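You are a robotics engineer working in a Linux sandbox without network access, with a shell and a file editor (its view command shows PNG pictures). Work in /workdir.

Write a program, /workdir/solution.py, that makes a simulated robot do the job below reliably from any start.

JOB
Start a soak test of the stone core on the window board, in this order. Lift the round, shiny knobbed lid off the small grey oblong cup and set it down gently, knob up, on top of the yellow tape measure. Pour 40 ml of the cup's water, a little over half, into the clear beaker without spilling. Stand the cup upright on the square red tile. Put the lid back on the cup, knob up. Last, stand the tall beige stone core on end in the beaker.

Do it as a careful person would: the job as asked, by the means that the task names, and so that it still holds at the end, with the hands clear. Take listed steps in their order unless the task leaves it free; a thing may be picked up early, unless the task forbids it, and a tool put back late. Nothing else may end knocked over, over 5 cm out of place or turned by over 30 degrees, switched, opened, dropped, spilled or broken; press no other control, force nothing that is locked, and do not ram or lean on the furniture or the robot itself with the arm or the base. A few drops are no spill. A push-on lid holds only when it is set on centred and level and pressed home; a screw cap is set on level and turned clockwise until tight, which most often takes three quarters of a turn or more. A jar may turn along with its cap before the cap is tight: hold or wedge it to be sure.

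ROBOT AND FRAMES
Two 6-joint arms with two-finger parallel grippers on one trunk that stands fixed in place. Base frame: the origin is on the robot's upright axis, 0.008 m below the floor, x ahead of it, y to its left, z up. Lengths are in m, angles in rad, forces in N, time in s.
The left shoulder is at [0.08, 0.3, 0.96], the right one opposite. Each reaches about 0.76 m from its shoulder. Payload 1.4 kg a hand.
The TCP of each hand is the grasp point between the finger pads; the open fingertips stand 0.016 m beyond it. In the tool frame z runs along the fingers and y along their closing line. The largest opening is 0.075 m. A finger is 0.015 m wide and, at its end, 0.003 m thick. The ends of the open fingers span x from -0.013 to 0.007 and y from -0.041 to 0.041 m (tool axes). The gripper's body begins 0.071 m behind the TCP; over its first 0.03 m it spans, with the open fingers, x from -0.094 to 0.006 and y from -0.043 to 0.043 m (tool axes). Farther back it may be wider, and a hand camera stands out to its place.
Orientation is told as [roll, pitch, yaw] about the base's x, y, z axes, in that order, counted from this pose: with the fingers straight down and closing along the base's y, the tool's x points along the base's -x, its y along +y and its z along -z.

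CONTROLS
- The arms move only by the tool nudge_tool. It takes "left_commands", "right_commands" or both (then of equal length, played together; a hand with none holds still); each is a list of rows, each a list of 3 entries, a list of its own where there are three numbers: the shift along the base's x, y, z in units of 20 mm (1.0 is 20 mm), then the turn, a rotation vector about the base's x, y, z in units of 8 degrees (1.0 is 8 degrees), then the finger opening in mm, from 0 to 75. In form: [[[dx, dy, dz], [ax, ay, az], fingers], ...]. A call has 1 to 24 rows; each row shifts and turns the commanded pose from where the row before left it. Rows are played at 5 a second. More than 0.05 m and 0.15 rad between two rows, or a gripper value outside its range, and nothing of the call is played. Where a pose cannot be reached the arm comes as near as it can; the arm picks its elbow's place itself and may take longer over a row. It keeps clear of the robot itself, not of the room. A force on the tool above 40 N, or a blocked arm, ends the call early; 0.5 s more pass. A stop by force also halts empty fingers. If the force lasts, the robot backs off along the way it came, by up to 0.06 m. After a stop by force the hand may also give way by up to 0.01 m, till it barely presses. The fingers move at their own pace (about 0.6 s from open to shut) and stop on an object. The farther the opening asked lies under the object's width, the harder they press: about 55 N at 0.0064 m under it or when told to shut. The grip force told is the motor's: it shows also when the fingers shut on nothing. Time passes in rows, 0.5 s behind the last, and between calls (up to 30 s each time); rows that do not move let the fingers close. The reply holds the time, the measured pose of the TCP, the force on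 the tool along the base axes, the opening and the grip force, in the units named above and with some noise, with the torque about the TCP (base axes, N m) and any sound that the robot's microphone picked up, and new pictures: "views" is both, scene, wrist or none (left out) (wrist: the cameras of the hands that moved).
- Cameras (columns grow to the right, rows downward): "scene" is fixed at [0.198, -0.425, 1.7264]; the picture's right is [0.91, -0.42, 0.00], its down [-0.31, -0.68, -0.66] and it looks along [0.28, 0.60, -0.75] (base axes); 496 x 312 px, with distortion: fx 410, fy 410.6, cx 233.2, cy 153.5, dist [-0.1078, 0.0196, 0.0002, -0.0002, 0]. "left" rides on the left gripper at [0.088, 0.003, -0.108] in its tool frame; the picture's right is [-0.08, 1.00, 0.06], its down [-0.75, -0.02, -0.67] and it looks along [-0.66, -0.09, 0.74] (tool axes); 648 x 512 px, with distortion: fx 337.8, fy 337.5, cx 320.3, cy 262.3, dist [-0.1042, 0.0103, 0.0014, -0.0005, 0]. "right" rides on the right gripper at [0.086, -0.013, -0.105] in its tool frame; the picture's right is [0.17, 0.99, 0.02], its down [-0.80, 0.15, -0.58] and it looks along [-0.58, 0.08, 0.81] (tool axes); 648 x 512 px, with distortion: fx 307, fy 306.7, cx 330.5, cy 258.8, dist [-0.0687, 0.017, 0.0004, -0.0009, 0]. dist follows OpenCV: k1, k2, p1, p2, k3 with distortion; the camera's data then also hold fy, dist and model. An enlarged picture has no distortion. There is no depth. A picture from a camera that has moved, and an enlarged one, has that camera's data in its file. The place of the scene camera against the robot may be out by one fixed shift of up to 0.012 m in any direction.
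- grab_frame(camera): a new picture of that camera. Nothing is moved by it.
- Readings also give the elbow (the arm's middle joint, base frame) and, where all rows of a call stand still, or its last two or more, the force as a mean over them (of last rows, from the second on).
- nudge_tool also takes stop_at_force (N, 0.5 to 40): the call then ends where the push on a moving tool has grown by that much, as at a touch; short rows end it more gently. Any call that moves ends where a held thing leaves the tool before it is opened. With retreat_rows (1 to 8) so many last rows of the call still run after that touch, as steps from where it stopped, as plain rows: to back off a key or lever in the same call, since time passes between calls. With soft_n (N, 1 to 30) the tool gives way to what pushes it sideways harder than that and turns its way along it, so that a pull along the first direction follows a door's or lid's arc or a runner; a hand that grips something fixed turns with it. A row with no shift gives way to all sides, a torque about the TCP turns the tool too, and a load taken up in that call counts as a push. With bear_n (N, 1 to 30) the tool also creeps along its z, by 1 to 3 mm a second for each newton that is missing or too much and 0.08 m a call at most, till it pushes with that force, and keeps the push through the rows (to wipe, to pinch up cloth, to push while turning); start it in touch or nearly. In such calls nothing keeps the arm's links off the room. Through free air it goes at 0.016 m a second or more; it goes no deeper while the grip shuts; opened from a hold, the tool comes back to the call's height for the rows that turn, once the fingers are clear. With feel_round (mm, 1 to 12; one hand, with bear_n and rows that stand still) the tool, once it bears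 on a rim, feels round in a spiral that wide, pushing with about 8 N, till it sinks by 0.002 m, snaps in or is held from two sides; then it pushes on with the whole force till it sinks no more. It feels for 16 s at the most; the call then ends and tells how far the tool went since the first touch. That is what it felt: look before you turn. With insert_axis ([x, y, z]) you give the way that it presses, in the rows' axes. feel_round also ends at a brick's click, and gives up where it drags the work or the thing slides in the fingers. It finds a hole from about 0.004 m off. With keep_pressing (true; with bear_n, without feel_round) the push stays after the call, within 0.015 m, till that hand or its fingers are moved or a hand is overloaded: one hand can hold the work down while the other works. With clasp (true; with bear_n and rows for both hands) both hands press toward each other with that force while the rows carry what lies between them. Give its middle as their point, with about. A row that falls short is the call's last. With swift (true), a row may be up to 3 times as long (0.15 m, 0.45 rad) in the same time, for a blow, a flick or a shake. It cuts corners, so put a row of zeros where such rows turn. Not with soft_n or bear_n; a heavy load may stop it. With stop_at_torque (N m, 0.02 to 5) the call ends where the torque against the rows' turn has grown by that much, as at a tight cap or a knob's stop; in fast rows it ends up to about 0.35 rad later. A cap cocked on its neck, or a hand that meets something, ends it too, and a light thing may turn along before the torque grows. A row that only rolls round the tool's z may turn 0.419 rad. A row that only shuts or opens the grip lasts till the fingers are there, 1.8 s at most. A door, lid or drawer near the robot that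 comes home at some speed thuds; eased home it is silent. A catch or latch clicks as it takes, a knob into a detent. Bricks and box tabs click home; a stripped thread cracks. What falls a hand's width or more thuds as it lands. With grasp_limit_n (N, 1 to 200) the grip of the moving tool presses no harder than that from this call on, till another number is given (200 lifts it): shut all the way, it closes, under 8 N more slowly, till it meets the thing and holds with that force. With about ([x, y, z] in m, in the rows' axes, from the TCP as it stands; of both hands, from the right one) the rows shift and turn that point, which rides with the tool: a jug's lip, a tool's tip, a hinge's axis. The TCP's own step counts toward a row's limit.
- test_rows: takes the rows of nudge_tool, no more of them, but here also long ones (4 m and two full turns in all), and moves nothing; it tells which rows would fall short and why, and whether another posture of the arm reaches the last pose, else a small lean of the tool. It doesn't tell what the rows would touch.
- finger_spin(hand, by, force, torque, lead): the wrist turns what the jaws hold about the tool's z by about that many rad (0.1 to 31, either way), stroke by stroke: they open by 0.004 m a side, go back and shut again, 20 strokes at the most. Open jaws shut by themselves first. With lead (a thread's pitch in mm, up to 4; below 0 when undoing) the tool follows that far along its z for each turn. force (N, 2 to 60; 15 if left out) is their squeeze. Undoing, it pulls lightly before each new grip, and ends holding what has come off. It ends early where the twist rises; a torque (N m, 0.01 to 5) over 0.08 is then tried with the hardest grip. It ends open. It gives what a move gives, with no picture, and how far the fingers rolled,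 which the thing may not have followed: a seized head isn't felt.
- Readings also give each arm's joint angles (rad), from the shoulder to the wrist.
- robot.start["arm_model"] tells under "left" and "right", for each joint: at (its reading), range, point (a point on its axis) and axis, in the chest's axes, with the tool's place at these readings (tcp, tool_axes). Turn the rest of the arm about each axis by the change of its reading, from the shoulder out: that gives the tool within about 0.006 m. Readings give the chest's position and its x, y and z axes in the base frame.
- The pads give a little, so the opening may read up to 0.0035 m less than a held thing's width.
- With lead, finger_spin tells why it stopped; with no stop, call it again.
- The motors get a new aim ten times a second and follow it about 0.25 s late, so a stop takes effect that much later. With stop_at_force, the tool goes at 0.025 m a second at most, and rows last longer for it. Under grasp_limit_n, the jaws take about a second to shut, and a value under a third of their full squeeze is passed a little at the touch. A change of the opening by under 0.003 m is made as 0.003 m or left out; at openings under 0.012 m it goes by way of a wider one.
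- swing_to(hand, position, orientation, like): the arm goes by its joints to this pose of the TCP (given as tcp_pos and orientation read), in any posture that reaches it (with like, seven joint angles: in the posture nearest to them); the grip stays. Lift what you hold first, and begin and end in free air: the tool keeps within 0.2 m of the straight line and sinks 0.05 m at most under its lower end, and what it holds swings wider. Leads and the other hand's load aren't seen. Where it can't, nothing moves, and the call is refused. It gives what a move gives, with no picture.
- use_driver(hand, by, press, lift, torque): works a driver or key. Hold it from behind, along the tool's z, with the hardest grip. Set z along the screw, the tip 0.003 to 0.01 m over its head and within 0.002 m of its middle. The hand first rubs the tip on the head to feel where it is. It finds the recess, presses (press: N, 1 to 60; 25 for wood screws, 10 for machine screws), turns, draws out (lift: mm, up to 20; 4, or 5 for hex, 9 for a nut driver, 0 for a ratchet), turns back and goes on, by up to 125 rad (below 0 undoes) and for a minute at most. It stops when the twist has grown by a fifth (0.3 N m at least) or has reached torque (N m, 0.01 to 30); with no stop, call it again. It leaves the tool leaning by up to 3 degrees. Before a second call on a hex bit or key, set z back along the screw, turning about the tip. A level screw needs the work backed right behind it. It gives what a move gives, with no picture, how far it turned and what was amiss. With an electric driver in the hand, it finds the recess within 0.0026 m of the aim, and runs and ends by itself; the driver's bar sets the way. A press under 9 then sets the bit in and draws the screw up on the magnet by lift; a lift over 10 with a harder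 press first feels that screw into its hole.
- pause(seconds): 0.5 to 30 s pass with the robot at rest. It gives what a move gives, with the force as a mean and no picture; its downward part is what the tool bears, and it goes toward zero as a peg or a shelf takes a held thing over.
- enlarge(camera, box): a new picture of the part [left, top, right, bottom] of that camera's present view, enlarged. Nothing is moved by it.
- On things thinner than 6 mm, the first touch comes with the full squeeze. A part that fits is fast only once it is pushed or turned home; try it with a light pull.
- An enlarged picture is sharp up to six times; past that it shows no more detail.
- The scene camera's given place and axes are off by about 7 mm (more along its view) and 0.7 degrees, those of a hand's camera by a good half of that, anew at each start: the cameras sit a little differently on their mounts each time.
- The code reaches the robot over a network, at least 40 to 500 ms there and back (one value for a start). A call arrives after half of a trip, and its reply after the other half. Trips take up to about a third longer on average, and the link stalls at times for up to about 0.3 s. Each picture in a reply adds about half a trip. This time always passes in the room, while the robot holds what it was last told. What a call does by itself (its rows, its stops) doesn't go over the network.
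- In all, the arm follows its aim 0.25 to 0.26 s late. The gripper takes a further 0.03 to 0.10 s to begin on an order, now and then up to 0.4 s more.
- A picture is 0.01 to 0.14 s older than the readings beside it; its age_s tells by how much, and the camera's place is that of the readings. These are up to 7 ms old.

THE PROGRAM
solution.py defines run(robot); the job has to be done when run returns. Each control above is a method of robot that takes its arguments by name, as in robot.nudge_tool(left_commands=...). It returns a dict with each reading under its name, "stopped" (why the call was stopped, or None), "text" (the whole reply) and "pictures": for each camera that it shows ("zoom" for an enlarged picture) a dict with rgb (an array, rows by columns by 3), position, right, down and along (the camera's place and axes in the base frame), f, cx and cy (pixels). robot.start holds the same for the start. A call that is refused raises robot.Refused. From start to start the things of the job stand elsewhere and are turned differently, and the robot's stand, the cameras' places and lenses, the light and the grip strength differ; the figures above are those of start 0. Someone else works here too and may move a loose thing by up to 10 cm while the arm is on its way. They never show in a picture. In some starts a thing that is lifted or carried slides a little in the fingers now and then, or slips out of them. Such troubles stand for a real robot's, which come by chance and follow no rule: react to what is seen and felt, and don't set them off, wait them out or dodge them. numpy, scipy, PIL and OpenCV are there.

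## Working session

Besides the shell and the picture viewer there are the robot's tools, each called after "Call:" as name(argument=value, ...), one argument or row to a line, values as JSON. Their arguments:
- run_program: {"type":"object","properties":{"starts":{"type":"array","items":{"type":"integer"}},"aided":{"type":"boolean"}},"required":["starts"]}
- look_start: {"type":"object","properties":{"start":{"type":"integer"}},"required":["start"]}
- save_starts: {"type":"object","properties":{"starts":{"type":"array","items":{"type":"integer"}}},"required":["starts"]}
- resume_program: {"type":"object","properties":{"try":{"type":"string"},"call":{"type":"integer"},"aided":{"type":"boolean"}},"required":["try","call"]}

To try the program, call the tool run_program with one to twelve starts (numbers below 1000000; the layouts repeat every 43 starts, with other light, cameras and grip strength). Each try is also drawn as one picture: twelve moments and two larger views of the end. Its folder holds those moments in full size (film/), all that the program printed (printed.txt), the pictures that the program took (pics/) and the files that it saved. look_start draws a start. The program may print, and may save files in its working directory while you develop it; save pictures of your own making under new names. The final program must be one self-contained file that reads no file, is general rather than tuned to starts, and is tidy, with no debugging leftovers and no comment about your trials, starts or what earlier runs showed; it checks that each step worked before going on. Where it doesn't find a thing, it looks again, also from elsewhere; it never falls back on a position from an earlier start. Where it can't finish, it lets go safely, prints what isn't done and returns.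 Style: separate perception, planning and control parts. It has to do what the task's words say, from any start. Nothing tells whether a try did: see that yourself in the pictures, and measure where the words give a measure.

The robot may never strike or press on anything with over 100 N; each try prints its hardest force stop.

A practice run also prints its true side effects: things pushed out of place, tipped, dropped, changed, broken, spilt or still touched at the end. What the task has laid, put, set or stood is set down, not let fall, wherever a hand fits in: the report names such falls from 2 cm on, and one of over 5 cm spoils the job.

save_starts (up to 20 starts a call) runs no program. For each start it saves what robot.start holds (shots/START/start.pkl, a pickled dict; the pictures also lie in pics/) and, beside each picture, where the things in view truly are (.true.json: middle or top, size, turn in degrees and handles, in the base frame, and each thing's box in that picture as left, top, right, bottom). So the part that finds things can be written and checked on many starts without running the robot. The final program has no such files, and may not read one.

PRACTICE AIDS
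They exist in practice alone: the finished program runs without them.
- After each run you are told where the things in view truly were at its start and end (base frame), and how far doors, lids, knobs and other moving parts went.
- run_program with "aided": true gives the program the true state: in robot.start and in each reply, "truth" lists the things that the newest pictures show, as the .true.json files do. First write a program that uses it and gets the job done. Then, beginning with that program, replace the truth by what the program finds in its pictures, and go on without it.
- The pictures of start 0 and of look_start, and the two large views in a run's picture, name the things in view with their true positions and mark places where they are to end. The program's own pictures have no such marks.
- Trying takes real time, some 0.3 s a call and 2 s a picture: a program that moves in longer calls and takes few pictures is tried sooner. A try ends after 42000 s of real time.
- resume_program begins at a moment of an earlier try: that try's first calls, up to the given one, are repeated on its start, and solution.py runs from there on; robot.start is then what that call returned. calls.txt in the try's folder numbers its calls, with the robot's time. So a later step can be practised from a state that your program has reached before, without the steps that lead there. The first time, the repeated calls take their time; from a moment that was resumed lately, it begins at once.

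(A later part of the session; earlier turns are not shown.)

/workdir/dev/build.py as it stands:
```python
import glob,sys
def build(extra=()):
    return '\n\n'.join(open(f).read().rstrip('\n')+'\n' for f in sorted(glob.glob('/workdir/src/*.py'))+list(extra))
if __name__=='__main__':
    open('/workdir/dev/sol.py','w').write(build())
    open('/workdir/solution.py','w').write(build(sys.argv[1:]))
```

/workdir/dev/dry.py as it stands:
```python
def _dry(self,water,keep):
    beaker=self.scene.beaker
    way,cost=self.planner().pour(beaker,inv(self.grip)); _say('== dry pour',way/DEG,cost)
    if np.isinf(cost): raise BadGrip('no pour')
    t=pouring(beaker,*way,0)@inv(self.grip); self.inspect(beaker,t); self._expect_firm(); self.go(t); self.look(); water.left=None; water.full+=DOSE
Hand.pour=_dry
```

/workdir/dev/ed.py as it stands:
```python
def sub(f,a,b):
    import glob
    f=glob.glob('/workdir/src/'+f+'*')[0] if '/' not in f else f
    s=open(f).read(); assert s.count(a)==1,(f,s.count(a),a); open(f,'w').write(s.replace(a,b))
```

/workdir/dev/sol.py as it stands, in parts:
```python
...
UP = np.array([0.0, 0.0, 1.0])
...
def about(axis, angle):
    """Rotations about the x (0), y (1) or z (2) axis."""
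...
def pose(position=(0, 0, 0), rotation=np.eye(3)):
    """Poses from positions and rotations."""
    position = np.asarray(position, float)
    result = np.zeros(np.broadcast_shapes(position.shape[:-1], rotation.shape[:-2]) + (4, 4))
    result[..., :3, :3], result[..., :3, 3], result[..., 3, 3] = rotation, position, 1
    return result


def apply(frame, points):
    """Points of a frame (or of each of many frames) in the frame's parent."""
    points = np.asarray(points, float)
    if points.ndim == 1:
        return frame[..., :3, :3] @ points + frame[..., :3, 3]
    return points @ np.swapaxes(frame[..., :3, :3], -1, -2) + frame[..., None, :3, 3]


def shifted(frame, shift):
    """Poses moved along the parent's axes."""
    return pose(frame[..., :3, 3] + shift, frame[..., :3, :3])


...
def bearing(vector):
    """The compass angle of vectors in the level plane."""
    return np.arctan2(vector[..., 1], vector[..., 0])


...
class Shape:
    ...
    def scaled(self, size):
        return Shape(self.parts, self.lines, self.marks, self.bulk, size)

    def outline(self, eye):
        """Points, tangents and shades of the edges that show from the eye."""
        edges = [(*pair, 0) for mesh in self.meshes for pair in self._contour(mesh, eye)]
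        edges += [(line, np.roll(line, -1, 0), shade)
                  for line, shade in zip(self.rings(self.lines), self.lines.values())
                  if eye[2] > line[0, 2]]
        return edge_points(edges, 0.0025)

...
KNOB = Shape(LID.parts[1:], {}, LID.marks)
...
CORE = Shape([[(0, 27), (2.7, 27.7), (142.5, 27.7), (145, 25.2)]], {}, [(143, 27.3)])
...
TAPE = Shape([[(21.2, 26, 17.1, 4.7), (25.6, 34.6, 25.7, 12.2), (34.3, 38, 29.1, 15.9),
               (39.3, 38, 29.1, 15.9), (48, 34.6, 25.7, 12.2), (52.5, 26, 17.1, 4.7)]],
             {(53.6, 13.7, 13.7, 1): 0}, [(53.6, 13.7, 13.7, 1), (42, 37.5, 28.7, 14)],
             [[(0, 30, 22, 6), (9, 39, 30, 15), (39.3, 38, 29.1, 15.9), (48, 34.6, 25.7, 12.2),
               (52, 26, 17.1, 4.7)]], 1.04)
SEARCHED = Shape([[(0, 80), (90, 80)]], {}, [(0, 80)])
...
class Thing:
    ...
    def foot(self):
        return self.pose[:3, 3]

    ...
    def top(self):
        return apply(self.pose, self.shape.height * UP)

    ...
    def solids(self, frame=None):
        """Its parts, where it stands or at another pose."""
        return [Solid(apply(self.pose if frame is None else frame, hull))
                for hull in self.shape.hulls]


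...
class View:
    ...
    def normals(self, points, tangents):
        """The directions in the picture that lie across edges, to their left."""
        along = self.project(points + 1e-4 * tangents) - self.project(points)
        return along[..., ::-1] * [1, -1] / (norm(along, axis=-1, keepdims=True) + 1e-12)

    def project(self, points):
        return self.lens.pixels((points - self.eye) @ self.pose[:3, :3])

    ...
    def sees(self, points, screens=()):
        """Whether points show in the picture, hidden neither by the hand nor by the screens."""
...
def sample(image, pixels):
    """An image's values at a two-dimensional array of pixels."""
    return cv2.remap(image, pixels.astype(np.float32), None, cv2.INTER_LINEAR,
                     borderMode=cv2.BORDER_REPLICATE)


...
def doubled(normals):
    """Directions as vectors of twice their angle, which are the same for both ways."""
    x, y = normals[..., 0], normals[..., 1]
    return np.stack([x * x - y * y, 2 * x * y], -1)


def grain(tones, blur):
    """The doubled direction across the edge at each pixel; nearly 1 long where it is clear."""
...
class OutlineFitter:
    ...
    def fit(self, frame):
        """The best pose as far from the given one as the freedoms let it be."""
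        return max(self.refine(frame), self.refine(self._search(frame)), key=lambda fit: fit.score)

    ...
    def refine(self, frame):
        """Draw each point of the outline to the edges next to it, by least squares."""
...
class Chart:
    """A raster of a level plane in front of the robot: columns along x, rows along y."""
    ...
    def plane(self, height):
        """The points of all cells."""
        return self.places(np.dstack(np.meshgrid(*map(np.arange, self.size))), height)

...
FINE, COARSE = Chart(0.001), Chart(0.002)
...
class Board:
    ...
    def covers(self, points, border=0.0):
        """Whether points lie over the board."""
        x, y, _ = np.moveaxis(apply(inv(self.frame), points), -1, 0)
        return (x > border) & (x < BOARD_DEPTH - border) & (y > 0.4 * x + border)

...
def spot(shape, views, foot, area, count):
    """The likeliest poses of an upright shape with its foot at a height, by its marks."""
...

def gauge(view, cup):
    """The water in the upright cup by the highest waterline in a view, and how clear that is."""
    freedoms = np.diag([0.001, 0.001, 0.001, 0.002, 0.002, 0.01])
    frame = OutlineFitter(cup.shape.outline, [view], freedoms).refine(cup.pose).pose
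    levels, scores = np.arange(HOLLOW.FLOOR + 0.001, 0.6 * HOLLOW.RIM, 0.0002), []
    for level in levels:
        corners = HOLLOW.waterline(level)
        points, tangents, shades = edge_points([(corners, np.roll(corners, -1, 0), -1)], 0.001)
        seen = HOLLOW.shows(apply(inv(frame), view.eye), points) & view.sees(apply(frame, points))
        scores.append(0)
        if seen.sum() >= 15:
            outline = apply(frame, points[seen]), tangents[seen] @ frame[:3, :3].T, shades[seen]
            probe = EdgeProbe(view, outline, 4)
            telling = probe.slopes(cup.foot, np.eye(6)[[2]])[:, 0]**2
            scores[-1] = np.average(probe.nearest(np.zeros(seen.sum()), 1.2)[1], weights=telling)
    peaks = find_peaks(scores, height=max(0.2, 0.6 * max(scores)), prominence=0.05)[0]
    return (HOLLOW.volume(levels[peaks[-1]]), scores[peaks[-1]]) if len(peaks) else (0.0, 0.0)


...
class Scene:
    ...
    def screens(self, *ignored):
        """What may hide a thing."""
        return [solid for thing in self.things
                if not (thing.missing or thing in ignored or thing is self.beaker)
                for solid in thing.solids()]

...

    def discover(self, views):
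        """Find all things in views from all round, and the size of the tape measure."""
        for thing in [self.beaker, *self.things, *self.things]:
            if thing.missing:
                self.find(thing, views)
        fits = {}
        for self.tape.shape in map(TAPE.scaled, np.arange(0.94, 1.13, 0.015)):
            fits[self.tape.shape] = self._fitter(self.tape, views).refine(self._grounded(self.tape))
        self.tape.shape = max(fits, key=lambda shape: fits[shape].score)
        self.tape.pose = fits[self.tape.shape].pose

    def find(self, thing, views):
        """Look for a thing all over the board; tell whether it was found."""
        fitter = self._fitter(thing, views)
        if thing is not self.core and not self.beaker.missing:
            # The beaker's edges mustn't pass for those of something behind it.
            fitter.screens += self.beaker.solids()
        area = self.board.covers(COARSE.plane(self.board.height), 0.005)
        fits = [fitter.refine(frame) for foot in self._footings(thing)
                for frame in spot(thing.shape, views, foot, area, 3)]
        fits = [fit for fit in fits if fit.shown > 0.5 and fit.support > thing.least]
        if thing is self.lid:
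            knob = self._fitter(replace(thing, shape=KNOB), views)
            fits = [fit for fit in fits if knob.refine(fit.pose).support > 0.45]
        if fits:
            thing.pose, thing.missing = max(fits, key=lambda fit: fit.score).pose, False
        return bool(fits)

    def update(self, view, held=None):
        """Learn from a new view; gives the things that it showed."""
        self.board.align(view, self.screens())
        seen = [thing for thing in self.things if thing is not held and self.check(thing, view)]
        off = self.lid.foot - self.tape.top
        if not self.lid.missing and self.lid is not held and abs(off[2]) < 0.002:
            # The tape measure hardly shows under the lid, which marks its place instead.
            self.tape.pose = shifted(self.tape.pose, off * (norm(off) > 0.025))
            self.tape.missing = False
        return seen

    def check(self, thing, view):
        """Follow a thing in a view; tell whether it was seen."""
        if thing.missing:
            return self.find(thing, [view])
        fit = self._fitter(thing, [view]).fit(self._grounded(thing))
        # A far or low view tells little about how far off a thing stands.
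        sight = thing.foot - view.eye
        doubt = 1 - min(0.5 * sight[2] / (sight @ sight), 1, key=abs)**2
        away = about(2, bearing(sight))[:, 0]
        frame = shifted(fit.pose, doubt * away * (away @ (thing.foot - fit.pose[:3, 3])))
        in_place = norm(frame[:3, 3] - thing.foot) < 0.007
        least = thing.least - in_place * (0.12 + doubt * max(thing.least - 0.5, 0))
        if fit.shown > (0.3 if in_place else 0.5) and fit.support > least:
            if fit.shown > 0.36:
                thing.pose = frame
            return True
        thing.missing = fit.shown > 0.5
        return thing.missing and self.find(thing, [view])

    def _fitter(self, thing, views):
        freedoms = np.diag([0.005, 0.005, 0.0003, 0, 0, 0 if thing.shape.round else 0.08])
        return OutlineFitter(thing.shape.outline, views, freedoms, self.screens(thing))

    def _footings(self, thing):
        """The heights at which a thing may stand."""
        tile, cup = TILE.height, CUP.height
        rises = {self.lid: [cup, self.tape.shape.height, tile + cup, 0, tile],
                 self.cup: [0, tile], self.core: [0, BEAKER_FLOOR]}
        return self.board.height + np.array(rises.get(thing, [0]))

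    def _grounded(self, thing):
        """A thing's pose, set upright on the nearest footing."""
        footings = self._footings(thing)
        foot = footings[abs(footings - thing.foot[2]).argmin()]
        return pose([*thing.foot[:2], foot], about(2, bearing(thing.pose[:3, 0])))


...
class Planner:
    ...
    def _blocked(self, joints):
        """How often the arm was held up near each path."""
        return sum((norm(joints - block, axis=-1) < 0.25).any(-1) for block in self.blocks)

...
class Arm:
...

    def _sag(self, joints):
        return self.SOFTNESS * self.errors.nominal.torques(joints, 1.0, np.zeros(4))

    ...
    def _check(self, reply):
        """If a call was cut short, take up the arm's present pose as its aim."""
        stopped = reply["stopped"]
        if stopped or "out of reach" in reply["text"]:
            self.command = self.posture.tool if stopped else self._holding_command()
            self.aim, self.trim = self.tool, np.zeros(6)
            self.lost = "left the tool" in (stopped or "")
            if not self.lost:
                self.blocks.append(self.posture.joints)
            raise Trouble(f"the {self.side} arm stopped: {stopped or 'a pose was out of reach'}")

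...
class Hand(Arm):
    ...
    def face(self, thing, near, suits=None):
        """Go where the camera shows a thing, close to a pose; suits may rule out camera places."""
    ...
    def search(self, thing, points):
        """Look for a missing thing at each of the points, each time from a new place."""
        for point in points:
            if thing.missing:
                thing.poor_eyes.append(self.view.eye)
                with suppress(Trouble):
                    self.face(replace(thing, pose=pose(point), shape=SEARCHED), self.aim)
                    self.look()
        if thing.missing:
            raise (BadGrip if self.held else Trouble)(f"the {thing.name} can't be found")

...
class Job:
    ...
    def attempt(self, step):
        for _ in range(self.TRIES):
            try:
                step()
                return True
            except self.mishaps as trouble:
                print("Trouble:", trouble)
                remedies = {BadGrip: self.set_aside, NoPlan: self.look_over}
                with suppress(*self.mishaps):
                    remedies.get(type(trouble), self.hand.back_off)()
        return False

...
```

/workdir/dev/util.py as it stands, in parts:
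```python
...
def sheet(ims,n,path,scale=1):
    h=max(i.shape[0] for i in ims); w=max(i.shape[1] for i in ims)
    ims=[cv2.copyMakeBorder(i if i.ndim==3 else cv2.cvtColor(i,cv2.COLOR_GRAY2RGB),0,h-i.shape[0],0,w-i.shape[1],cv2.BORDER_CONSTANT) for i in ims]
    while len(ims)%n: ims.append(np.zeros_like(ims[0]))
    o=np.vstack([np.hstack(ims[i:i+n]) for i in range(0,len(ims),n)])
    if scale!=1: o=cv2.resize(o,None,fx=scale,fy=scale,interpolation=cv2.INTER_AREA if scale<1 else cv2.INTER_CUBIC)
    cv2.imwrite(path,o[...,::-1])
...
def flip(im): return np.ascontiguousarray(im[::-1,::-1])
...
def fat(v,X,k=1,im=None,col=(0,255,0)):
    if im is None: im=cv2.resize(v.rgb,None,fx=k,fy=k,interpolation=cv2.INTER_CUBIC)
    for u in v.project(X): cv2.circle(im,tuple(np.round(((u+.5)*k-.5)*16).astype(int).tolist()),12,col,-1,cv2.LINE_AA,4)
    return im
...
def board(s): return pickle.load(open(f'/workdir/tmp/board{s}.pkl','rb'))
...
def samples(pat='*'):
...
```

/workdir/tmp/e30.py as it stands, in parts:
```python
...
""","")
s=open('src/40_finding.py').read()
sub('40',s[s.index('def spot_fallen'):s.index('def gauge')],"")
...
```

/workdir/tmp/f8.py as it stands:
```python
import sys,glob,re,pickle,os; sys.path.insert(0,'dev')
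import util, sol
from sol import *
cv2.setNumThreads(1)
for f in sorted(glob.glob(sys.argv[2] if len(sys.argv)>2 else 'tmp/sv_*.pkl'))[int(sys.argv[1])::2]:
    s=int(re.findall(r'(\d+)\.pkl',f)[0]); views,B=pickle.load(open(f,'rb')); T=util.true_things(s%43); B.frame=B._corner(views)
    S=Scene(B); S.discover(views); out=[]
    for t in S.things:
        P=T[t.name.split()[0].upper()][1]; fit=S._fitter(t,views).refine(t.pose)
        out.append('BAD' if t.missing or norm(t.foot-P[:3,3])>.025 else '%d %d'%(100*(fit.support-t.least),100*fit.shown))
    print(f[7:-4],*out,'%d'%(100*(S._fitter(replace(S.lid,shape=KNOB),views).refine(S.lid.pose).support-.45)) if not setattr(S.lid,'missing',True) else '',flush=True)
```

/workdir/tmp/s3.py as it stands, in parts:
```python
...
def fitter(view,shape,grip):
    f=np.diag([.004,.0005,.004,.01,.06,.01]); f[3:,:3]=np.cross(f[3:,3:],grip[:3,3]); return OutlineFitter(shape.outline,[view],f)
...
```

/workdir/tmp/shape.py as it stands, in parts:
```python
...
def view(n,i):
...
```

View /workdir/tmp/a.png

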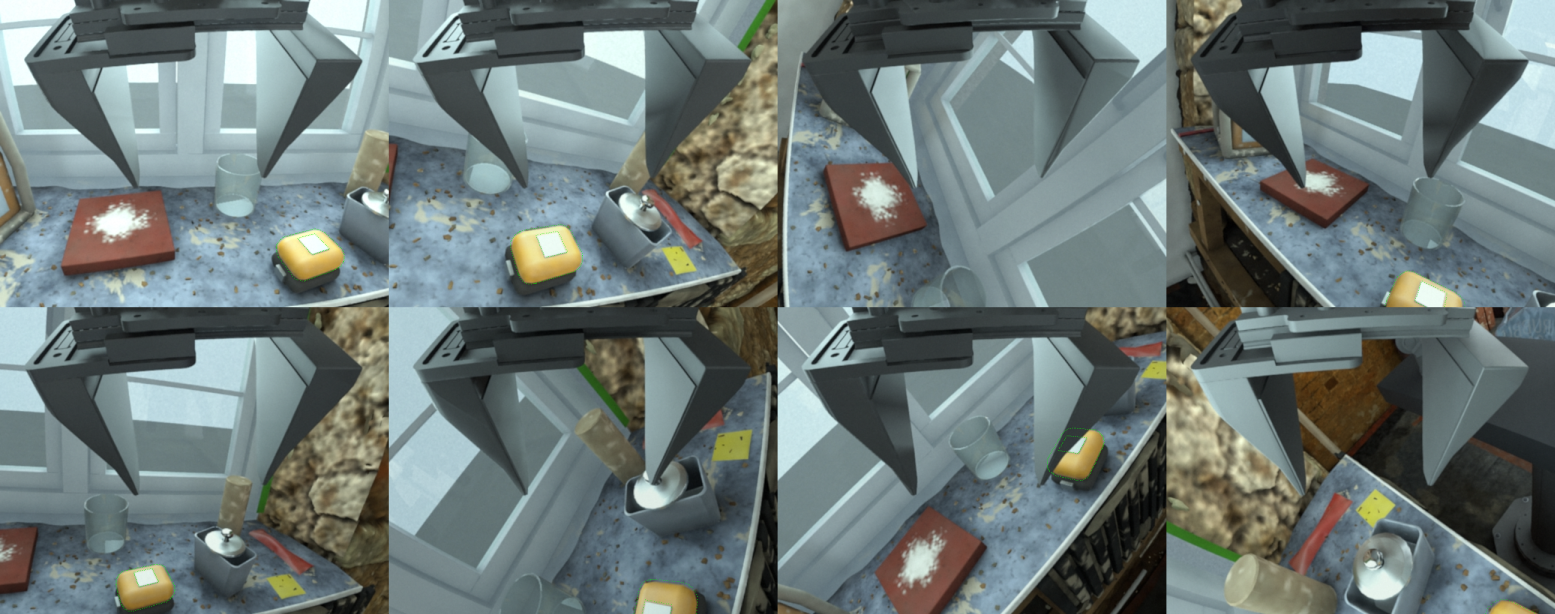

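```bash
cd /workdir && export OMP_NUM_THREADS=1
cat > tmp/g2.py <<'EOF'
"""single-view find: success per thing. usage g2.py part [names]"""
import sys,glob,re,pickle,os,time; sys.path.insert(0,'dev')
import util, sol
from util import *
from sol import *
cv2.setNumThreads(1)
part=int(sys.argv[1]); names=sys.argv[2].split(',') if len(sys.argv)>2 else None; out=[]
for k,(run,S,u) in enumerate(samples('2[0-6]*')):
    if k%10!=5*part or run in('21_66','23_94','26_173'): continue
    v=u['view']
    for t in S.things:
        if t.name==u['held'] or t.missing or names and t.name[:4] not in names: continue
        if t is S.tape and abs(S.lid.foot[2]-t.top[2])<.003: continue
        P=t.pose; fit=S._fitter(t,[v]).refine(S._grounded(t))
        t.missing=True; t.pose=pose(); t0=time.time(); ok=S.find(t,[v]); d=norm(t.foot-P[:3,3])
        out.append((t.name[:4],run,u['n'],fit.shown,fit.support-t.least,0 if not ok else 1 if d<.012 else -1,d,time.time()-t0,norm(v.eye-P[:3,3])))
        t.pose=P; t.missing=False
pickle.dump(out,open(f'tmp/g2_{part}.pkl','wb'))
EOF
cat > tmp/g3.py <<'EOF'
import pickle,numpy as np
o=sum((pickle.load(open(f'tmp/g2_{k}.pkl','rb')) for k in (0,1)),[])
for n in sorted({x[0] for x in o}):
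    a=np.array([x[3:] for x in o if x[0]==n]); r=[]
    for lo,hi in((.5,.7),(.7,.9),(.9,1.1)):
        m=(a[:,0]>lo)&(a[:,0]<=hi); r.append('%d/%d/%d'%((a[m,2]==1).sum(),(a[m,1]>0).sum(),m.sum()))
    print(n,'found/supported/all by shown',r,'wrong',(a[:,2]<0).sum(),'of',len(a),'t %.2f'%a[:,4].mean(),[(x[1],x[2],round(x[3],1).item() if x[3] else 0,int(1000*x[6])) for x in o if x[0]==n and x[5]<0][:6])
EOF
time (python3 tmp/g2.py 0 & python3 tmp/g2.py 1; wait); python3 tmp/g3.py
```

```text
beak found/supported/all by shown ['22/32/32', '39/43/43', '60/60/60'] wrong 1 of 274 t 0.09 [('20_15', 83, 0.6, 76)]
core found/supported/all by shown ['3/40/40', '2/33/36', '9/33/33'] wrong 0 of 224 t 0.08 []
cup found/supported/all by shown ['13/23/23', '29/33/33', '54/62/62'] wrong 0 of 217 t 1.10 []
lid found/supported/all by shown ['2/5/5', '6/10/10', '47/49/49'] wrong 0 of 210 t 0.21 []
tape found/supported/all by shown ['10/15/15', '6/9/9', '13/15/15'] wrong 0 of 161 t 0.86 []
tile found/supported/all by shown ['10/15/15', '2/3/5', '1/1/1'] wrong 0 of 274 t 0.40 []
real	4m59.218s
user	9m46.843s
sys	0m1.476s
```

```bash
cd /workdir && export OMP_NUM_THREADS=1
cat > tmp/e31.py <<'EOF'
import sys,re; sys.path.insert(0,'dev')
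from ed import sub
sub('40','''def gauge(''','''def spot_round(shape, view, places, screens, count):
    """The likeliest poses of a round shape at a raster of places, by its outline in one view."""
    near = view.lens.frames(view.project(places + shape.height / 2 * UP))
    if not near.any():
        return []
    frames = pose(places, about(2, bearing(places - view.eye)))
    points, tangents, _ = shape.outline(apply(inv(frames[near]), view.eye).mean(0))
    points, tips = (apply(frames[near], each[::3]) for each in (points, points + tangents))
    found = sample(grain(view.tones, 2), view.project(points))
    found = (found * doubled(view.normals(points, tips - points))).sum(2)
    scores = np.zeros(near.shape)
    scores[near] = (found * view.sees(points, screens)).mean(1)
    peaks = near & (scores == cv2.dilate(scores, np.ones((5, 5))))
    return list(frames[peaks][np.argsort(-scores[peaks])[:count]])


def gauge(''')
sub('40','''        fits = [fit for fit in fits if fit.shown > 0.5 and fit.support > thing.least]
''','''        if thing is self.core:
            places = Chart(0.006).plane(self.board.height)
            fits += map(fitter.fit, spot_round(CORE, views[-1], places, fitter.screens, 5))
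        fits = [fit for fit in fits if fit.shown > 0.5 and fit.support > thing.least]
''')
EOF
python3 tmp/e31.py; python3 dev/build.py dev/spy.py dev/dry.py; time (python3 tmp/g2.py 0 core & python3 tmp/g2.py 1 core; wait); python3 tmp/g3.py
```

```text
core found/supported/all by shown ['36/40/40', '32/33/36', '33/33/33'] wrong 10 of 224 t 1.84 [('25_175', 138, 0.8, 42), ('25_177', 21, 0.6, 272), ('25_177', 92, 0, 791), ('25_181', 82, 0.3, 59), ('25_197', 64, 0, 675), ('26_183', 65, 0.3, 92)]
real	3m39.651s
user	5m40.799s
sys	1m12.401s
```

```bash
cd /workdir && export OMP_NUM_THREADS=1
cat > tmp/e32.py <<'EOF'
import sys,re; sys.path.insert(0,'dev')
from ed import sub
s=open('src/40_finding.py').read()
sub('40',s[s.index('def spot_round'):s.index('def gauge')],'''def spot_round(shape, view, places, screens, count):
    """The likeliest poses of a round shape at the places, by its whole outline in one view."""
    places = places[view.lens.frames(view.project(places + shape.height / 2 * UP))]
    if len(places):
        frames = pose(places, about(2, bearing(places - view.eye)))
        points, tangents, _ = shape.outline(apply(inv(frames), view.eye).mean(0))
        points, tips = (apply(frames, each[::3]) for each in (points, points + tangents))
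        found = sample(grain(view.tones, 2), view.project(points))
        found = (found * doubled(view.normals(points, tips - points))).sum(2)
        scores = (found * view.sees(points, screens)).sum(1)
        for _ in range(count):
            yield frames[scores.argmax()]
            scores[norm(places - places[scores.argmax()], axis=1) < 0.012] = -np.inf


''')
sub('40','''            fits += map(fitter.fit, spot_round(CORE, views[-1], places, fitter.screens, 5))
''','''            places = places[self.board.covers(places, 0.02)]
            fits += map(fitter.fit, spot_round(CORE, views[-1], places, fitter.screens, 6))
''')
EOF
python3 tmp/e32.py; python3 dev/build.py dev/spy.py dev/dry.py
python3 - <<'EOF'
s=open('/workdir/tmp/g2.py').read()
s=s.replace("norm(v.eye-P[:3,3])))","norm(v.eye-P[:3,3]),*((lambda f:(f.shown,f.score,f.support))(S._fitter(t,[v]).refine(t.pose)) if ok else (0,0,0))))")
open('/workdir/tmp/g2.py','w').write(s)
s=open('/workdir/tmp/g3.py').read()
s=s.replace("int(1000*x[6]))","int(1000*x[6]),*[int(100*y) for y in x[9:]])").replace("[:6])","[:12])")+"    print('   right: shown/score/support percentiles 0 5 20',np.percentile(a[a[:,2]>0,6:],[0,5,20],axis=0).T.round(2).tolist(),'err mm',np.percentile(a[a[:,2]>0,3]*1000,[50,90,100]).round(1))\n"
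open('/workdir/tmp/g3.py','w').write(s)
EOF
time (python3 tmp/g2.py 0 core & python3 tmp/g2.py 1 core; wait); python3 tmp/g3.py
```

```text
core found/supported/all by shown ['40/40/40', '33/33/36', '33/33/33'] wrong 6 of 224 t 0.57 [('25_177', 92, 0, 791, 70, 66, 78), ('25_181', 82, 0.3, 59, 61, 68, 87), ('25_197', 64, 0, 675, 61, 56, 88), ('26_172', 36, 0.4, 77, 50, 51, 75), ('26_183', 65, 0.3, 91, 68, 66, 80), ('26_172', 97, 0, 734, 60, 68, 76)]
   right: shown/score/support percentiles 0 5 20 [[0.52, 0.55, 0.62], [0.56, 0.59, 0.66], [0.71, 0.79, 0.87]] err mm [0.4 1.9 8.7]
real	1m13.374s
user	2m13.267s
sys	0m9.017s
```

```bash
cd /workdir && export OMP_NUM_THREADS=1
cat > tmp/g4.py <<'EOF'
import sys; sys.path.insert(0,'dev')
from util import *
from sol import *
ims=[]
for run,n,name in eval(sys.argv[1]):
    for _,S,u in samples(run):
        if u['n']==n:
            t=getattr(S,name); v=u['view']; t.missing=True; t.pose=pose(); S.find(t,[v]); p=apply(t.pose,t.shape.outline(apply(inv(t.pose),v.eye))[0])
            ims.append(flip(fat(v,p[v.sees(p,S.screens(t))])))
sheet(ims,4,'tmp/a.png',.6)
EOF
python3 tmp/g4.py "[(r,n,'core') for r,n in [('25_177',92),('25_181',82),('25_197',64),('26_172',36),('26_183',65),('26_172',97)]]+[('20_15',83,'beaker')]"
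```

```text
(no output)
```

View /workdir/tmp/a.png

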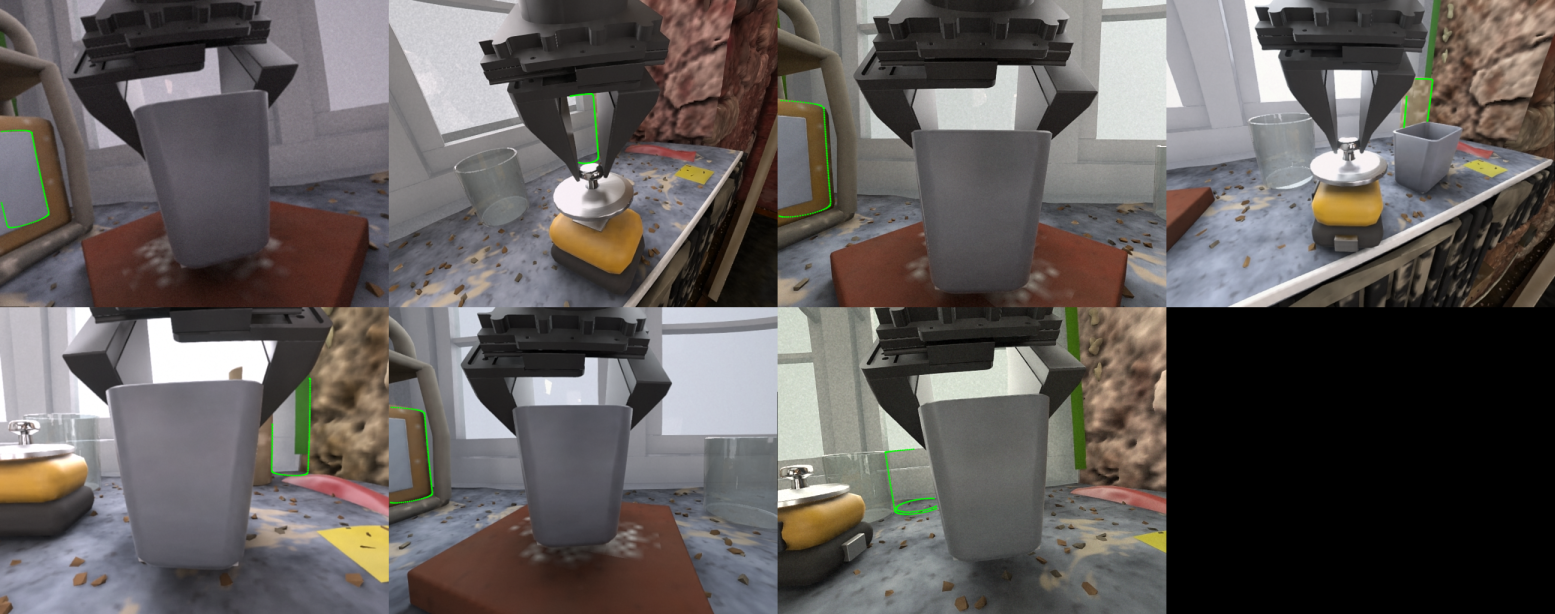

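```bash
cd /workdir && export OMP_NUM_THREADS=1
cat > tmp/e33.py <<'EOF'
import sys,re; sys.path.insert(0,'dev')
from ed import sub
s=open('src/40_finding.py').read()
sub('40',s[s.index('    def discover'):s.index('    def update')],'''    def overlooks(self, eyes, thing):
        """Whether camera places are high enough to tell a thing from a window frame."""
        return eyes[..., 2] > self.board.height + thing.shape.height + 0.02

    def discover(self, views):
        """Find all things in views from all round, and the size of the tape measure."""
        tape = self.tape
        for tape.shape in (TAPE.scaled(1.0), TAPE.scaled(1.08), TAPE):
            for thing in [self.beaker, *self.things]:
                if thing.missing:
                    self.find(thing, views)
        if not tape.missing:
            fits = {}
            for tape.shape in map(TAPE.scaled, np.arange(0.94, 1.13, 0.015)):
                fits[tape.shape] = self._fitter(tape, views).refine(self._grounded(tape))
            tape.shape = max(fits, key=lambda shape: fits[shape].score)
            tape.pose = fits[tape.shape].pose

    def find(self, thing, views):
        """Look for a thing at its last place and all over the board; tell whether it was found."""
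        if not self.overlooks(views[-1].eye, thing):
            return False
        fitter = self._fitter(thing, views)
        if thing is not self.core and not self.beaker.missing:
            # The beaker's edges mustn't pass for those of something behind it.
            fitter.screens += self.beaker.solids()
        area = self.board.covers(COARSE.plane(self.board.height), 0.005)
        fits = [fitter.refine(frame) for foot in self._footings(thing)
                for frame in spot(thing.shape, views, foot, area, 3)]
        fits.append(fitter.fit(self._grounded(thing)))
        if thing is self.core and len(views) == 1:
            places = Chart(0.006).plane(self.board.height)
            places = places[self.board.covers(places, 0.02)]
            fits += map(fitter.fit, spot_round(CORE, views[0], places, fitter.screens, 6))
        fits = [fit for fit in fits if fit.shown > 0.5 and fit.support > thing.least]
        if thing is self.lid:
            knob = self._fitter(replace(thing, shape=KNOB), views)
            fits = [fit for fit in fits if knob.refine(fit.pose).support > 0.45]
        if fits:
            thing.pose, thing.missing = max(fits, key=lambda fit: fit.score).pose, False
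        return bool(fits)

''')
sub('40','''        thing.missing = fit.shown > 0.5
''','''        # An outline of which only parallel sides show has no support, however clear they are.
        thing.missing = fit.shown > 0.5 and not (in_place and fit.score > 0.55)
''')
sub('75','''        for point in points:
            if thing.missing:
                thing.poor_eyes.append(self.view.eye)
                with suppress(Trouble):
                    self.face(replace(thing, pose=pose(point), shape=SEARCHED), self.aim)
''','''        for point in points:
            if thing.missing:
                thing.poor_eyes.append(self.view.eye)
                with suppress(Trouble):
                    self.face(replace(thing, pose=pose(point), shape=SEARCHED), self.aim,
                              lambda eyes: self.scene.overlooks(eyes - 0.02 * UP, thing))
''')
sub('90','''        for _ in range(self.TRIES):
            try:
                step()
                return True
            except self.mishaps as trouble:
                print("Trouble:", trouble)
''','''        for earlier in range(self.TRIES):
            try:
                step()
                return True
            except self.mishaps as trouble:
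                print("Trouble:", trouble)
                if earlier >= 2:
                    self.hand.shun()
''')
sub('70','''                self.blocks.append(self.posture.joints)
''','''                self.shun()
''')
sub('70','''    def _sag(self''','''    def shun(self):
        """Have later plans keep away from the present posture, if they can."""
        self.blocks.append(self.posture.joints)

    def _sag(self''')
sub('50','"""How often the arm was held up near each path."""','"""How often the arm got into trouble near each path."""')
EOF
python3 tmp/e33.py; python3 dev/build.py dev/spy.py dev/dry.py; python3 tmp/g2.py 0 core,beak & python3 tmp/g2.py 1 core,beak; wait; python3 tmp/g3.py
cat > tmp/g5.py <<'EOF'
"""check(): real things vs ghosts (thing supposed 4..10 cm from where it is)"""
import sys; sys.path.insert(0,'dev')
from util import *
from sol import *
cv2.setNumThreads(1); rng=np.random.default_rng(1); part=int(sys.argv[1]); out=[]
for k,(run,S,u) in enumerate(samples('2[0-6]*')):
    v=u['view']
    if run in('21_66','23_94'): continue
    for t in S.things:
        if t.missing and not u['before'][t.name][1] and part==0:
            t.pose=u['before'][t.name][0]; t.missing=False; f=S._fitter(t,[v]).fit(S._grounded(t)); r=S.check(t,v); print(run,u['n'],t.name,'%.2f %.2f %.2f'%(f.shown,f.score,f.support),r,t.missing)
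    if k%12!=6*part: continue
    S.find=lambda *a:False
    for t in S.things:
        if t.name==u['held'] or t.missing: continue
        P=t.pose; t.pose=shifted(P,about(2,rng.uniform(0,7))[:,0]*rng.uniform(.04,.1))
        if S.board.covers(t.foot,.03):
            f=S._fitter(t,[v]).fit(S._grounded(t)); r=S.check(t,v)
            if f.shown>.5: out.append((t.name,r,t.missing))
        t.pose=P; t.missing=False
from collections import Counter
print(sorted(Counter((n,'seen' if r else 'missing' if m else 'kept') for n,r,m in out).items()))
EOF
python3 tmp/g5.py 0 > tmp/o0.txt & python3 tmp/g5.py 1 > tmp/o1.txt; wait; cat tmp/o0.txt tmp/o1.txt
```

```text
beak found/supported/all by shown ['19/32/32', '35/43/43', '55/60/60'] wrong 0 of 274 t 0.07 []
   right: shown/score/support percentiles 0 5 20 [[0.52, 0.56, 0.74], [0.44, 0.5, 0.54], [0.66, 0.71, 0.78]] err mm [0.1 0.4 7.4]
core found/supported/all by shown ['21/40/40', '11/33/36', '19/33/33'] wrong 1 of 224 t 0.26 [('25_181', 82, 0.3, 59, 61, 68, 87)]
   right: shown/score/support percentiles 0 5 20 [[0.52, 0.54, 0.61], [0.56, 0.59, 0.64], [0.71, 0.8, 0.87]] err mm [0.4 1.7 8.7]
21_62 100 core 0.54 0.50 0.42 False True
23_89 67 beaker 0.52 0.15 0.22 False True
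23_97 75 lid 0.73 0.47 0.33 False True
26_173 22 core 0.61 0.71 0.21 False False
26_173 27 core 0.62 0.69 0.18 False False
26_173 46 core 0.61 0.70 0.35 False False
26_173 51 core 0.59 0.72 0.38 False False
26_173 56 core 0.62 0.71 0.19 False False
26_173 61 core 0.61 0.71 0.50 False False
26_173 66 core 0.61 0.73 0.21 False False
26_178 56 lid 0.68 0.38 0.54 True False
[(('beaker', 'missing'), 35), (('core', 'missing'), 34), (('core', 'seen'), 1), (('cup', 'missing'), 38), (('lid', 'missing'), 31), (('tape measure', 'missing'), 37), (('tape measure', 'seen'), 1), (('tile', 'missing'), 14)]
[(('beaker', 'missing'), 27), (('beaker', 'seen'), 3), (('core', 'missing'), 24), (('core', 'seen'), 1), (('cup', 'missing'), 40), (('cup', 'seen'), 1), (('lid', 'missing'), 38), (('tape measure', 'missing'), 28), (('tile', 'missing'), 16)]
```

```bash
cd /workdir && export OMP_NUM_THREADS=1; python3 tmp/f8.py 0 > tmp/o0.txt & python3 tmp/f8.py 1 > tmp/o1.txt; wait; cat tmp/o0.txt tmp/o1.txt | awk '/BAD/{print; next} {n++; for(i=2;i<=NF;i++) if(!(i in m)||$i<m[i]) m[i]=$i} END{printf "%d min:",n; for(i=2;i<=14;i++) printf " %s",m[i]; print ""}'
```

```text
74 min: 7 86 8 66 15 100 13 66 21 86 10 94 11
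```

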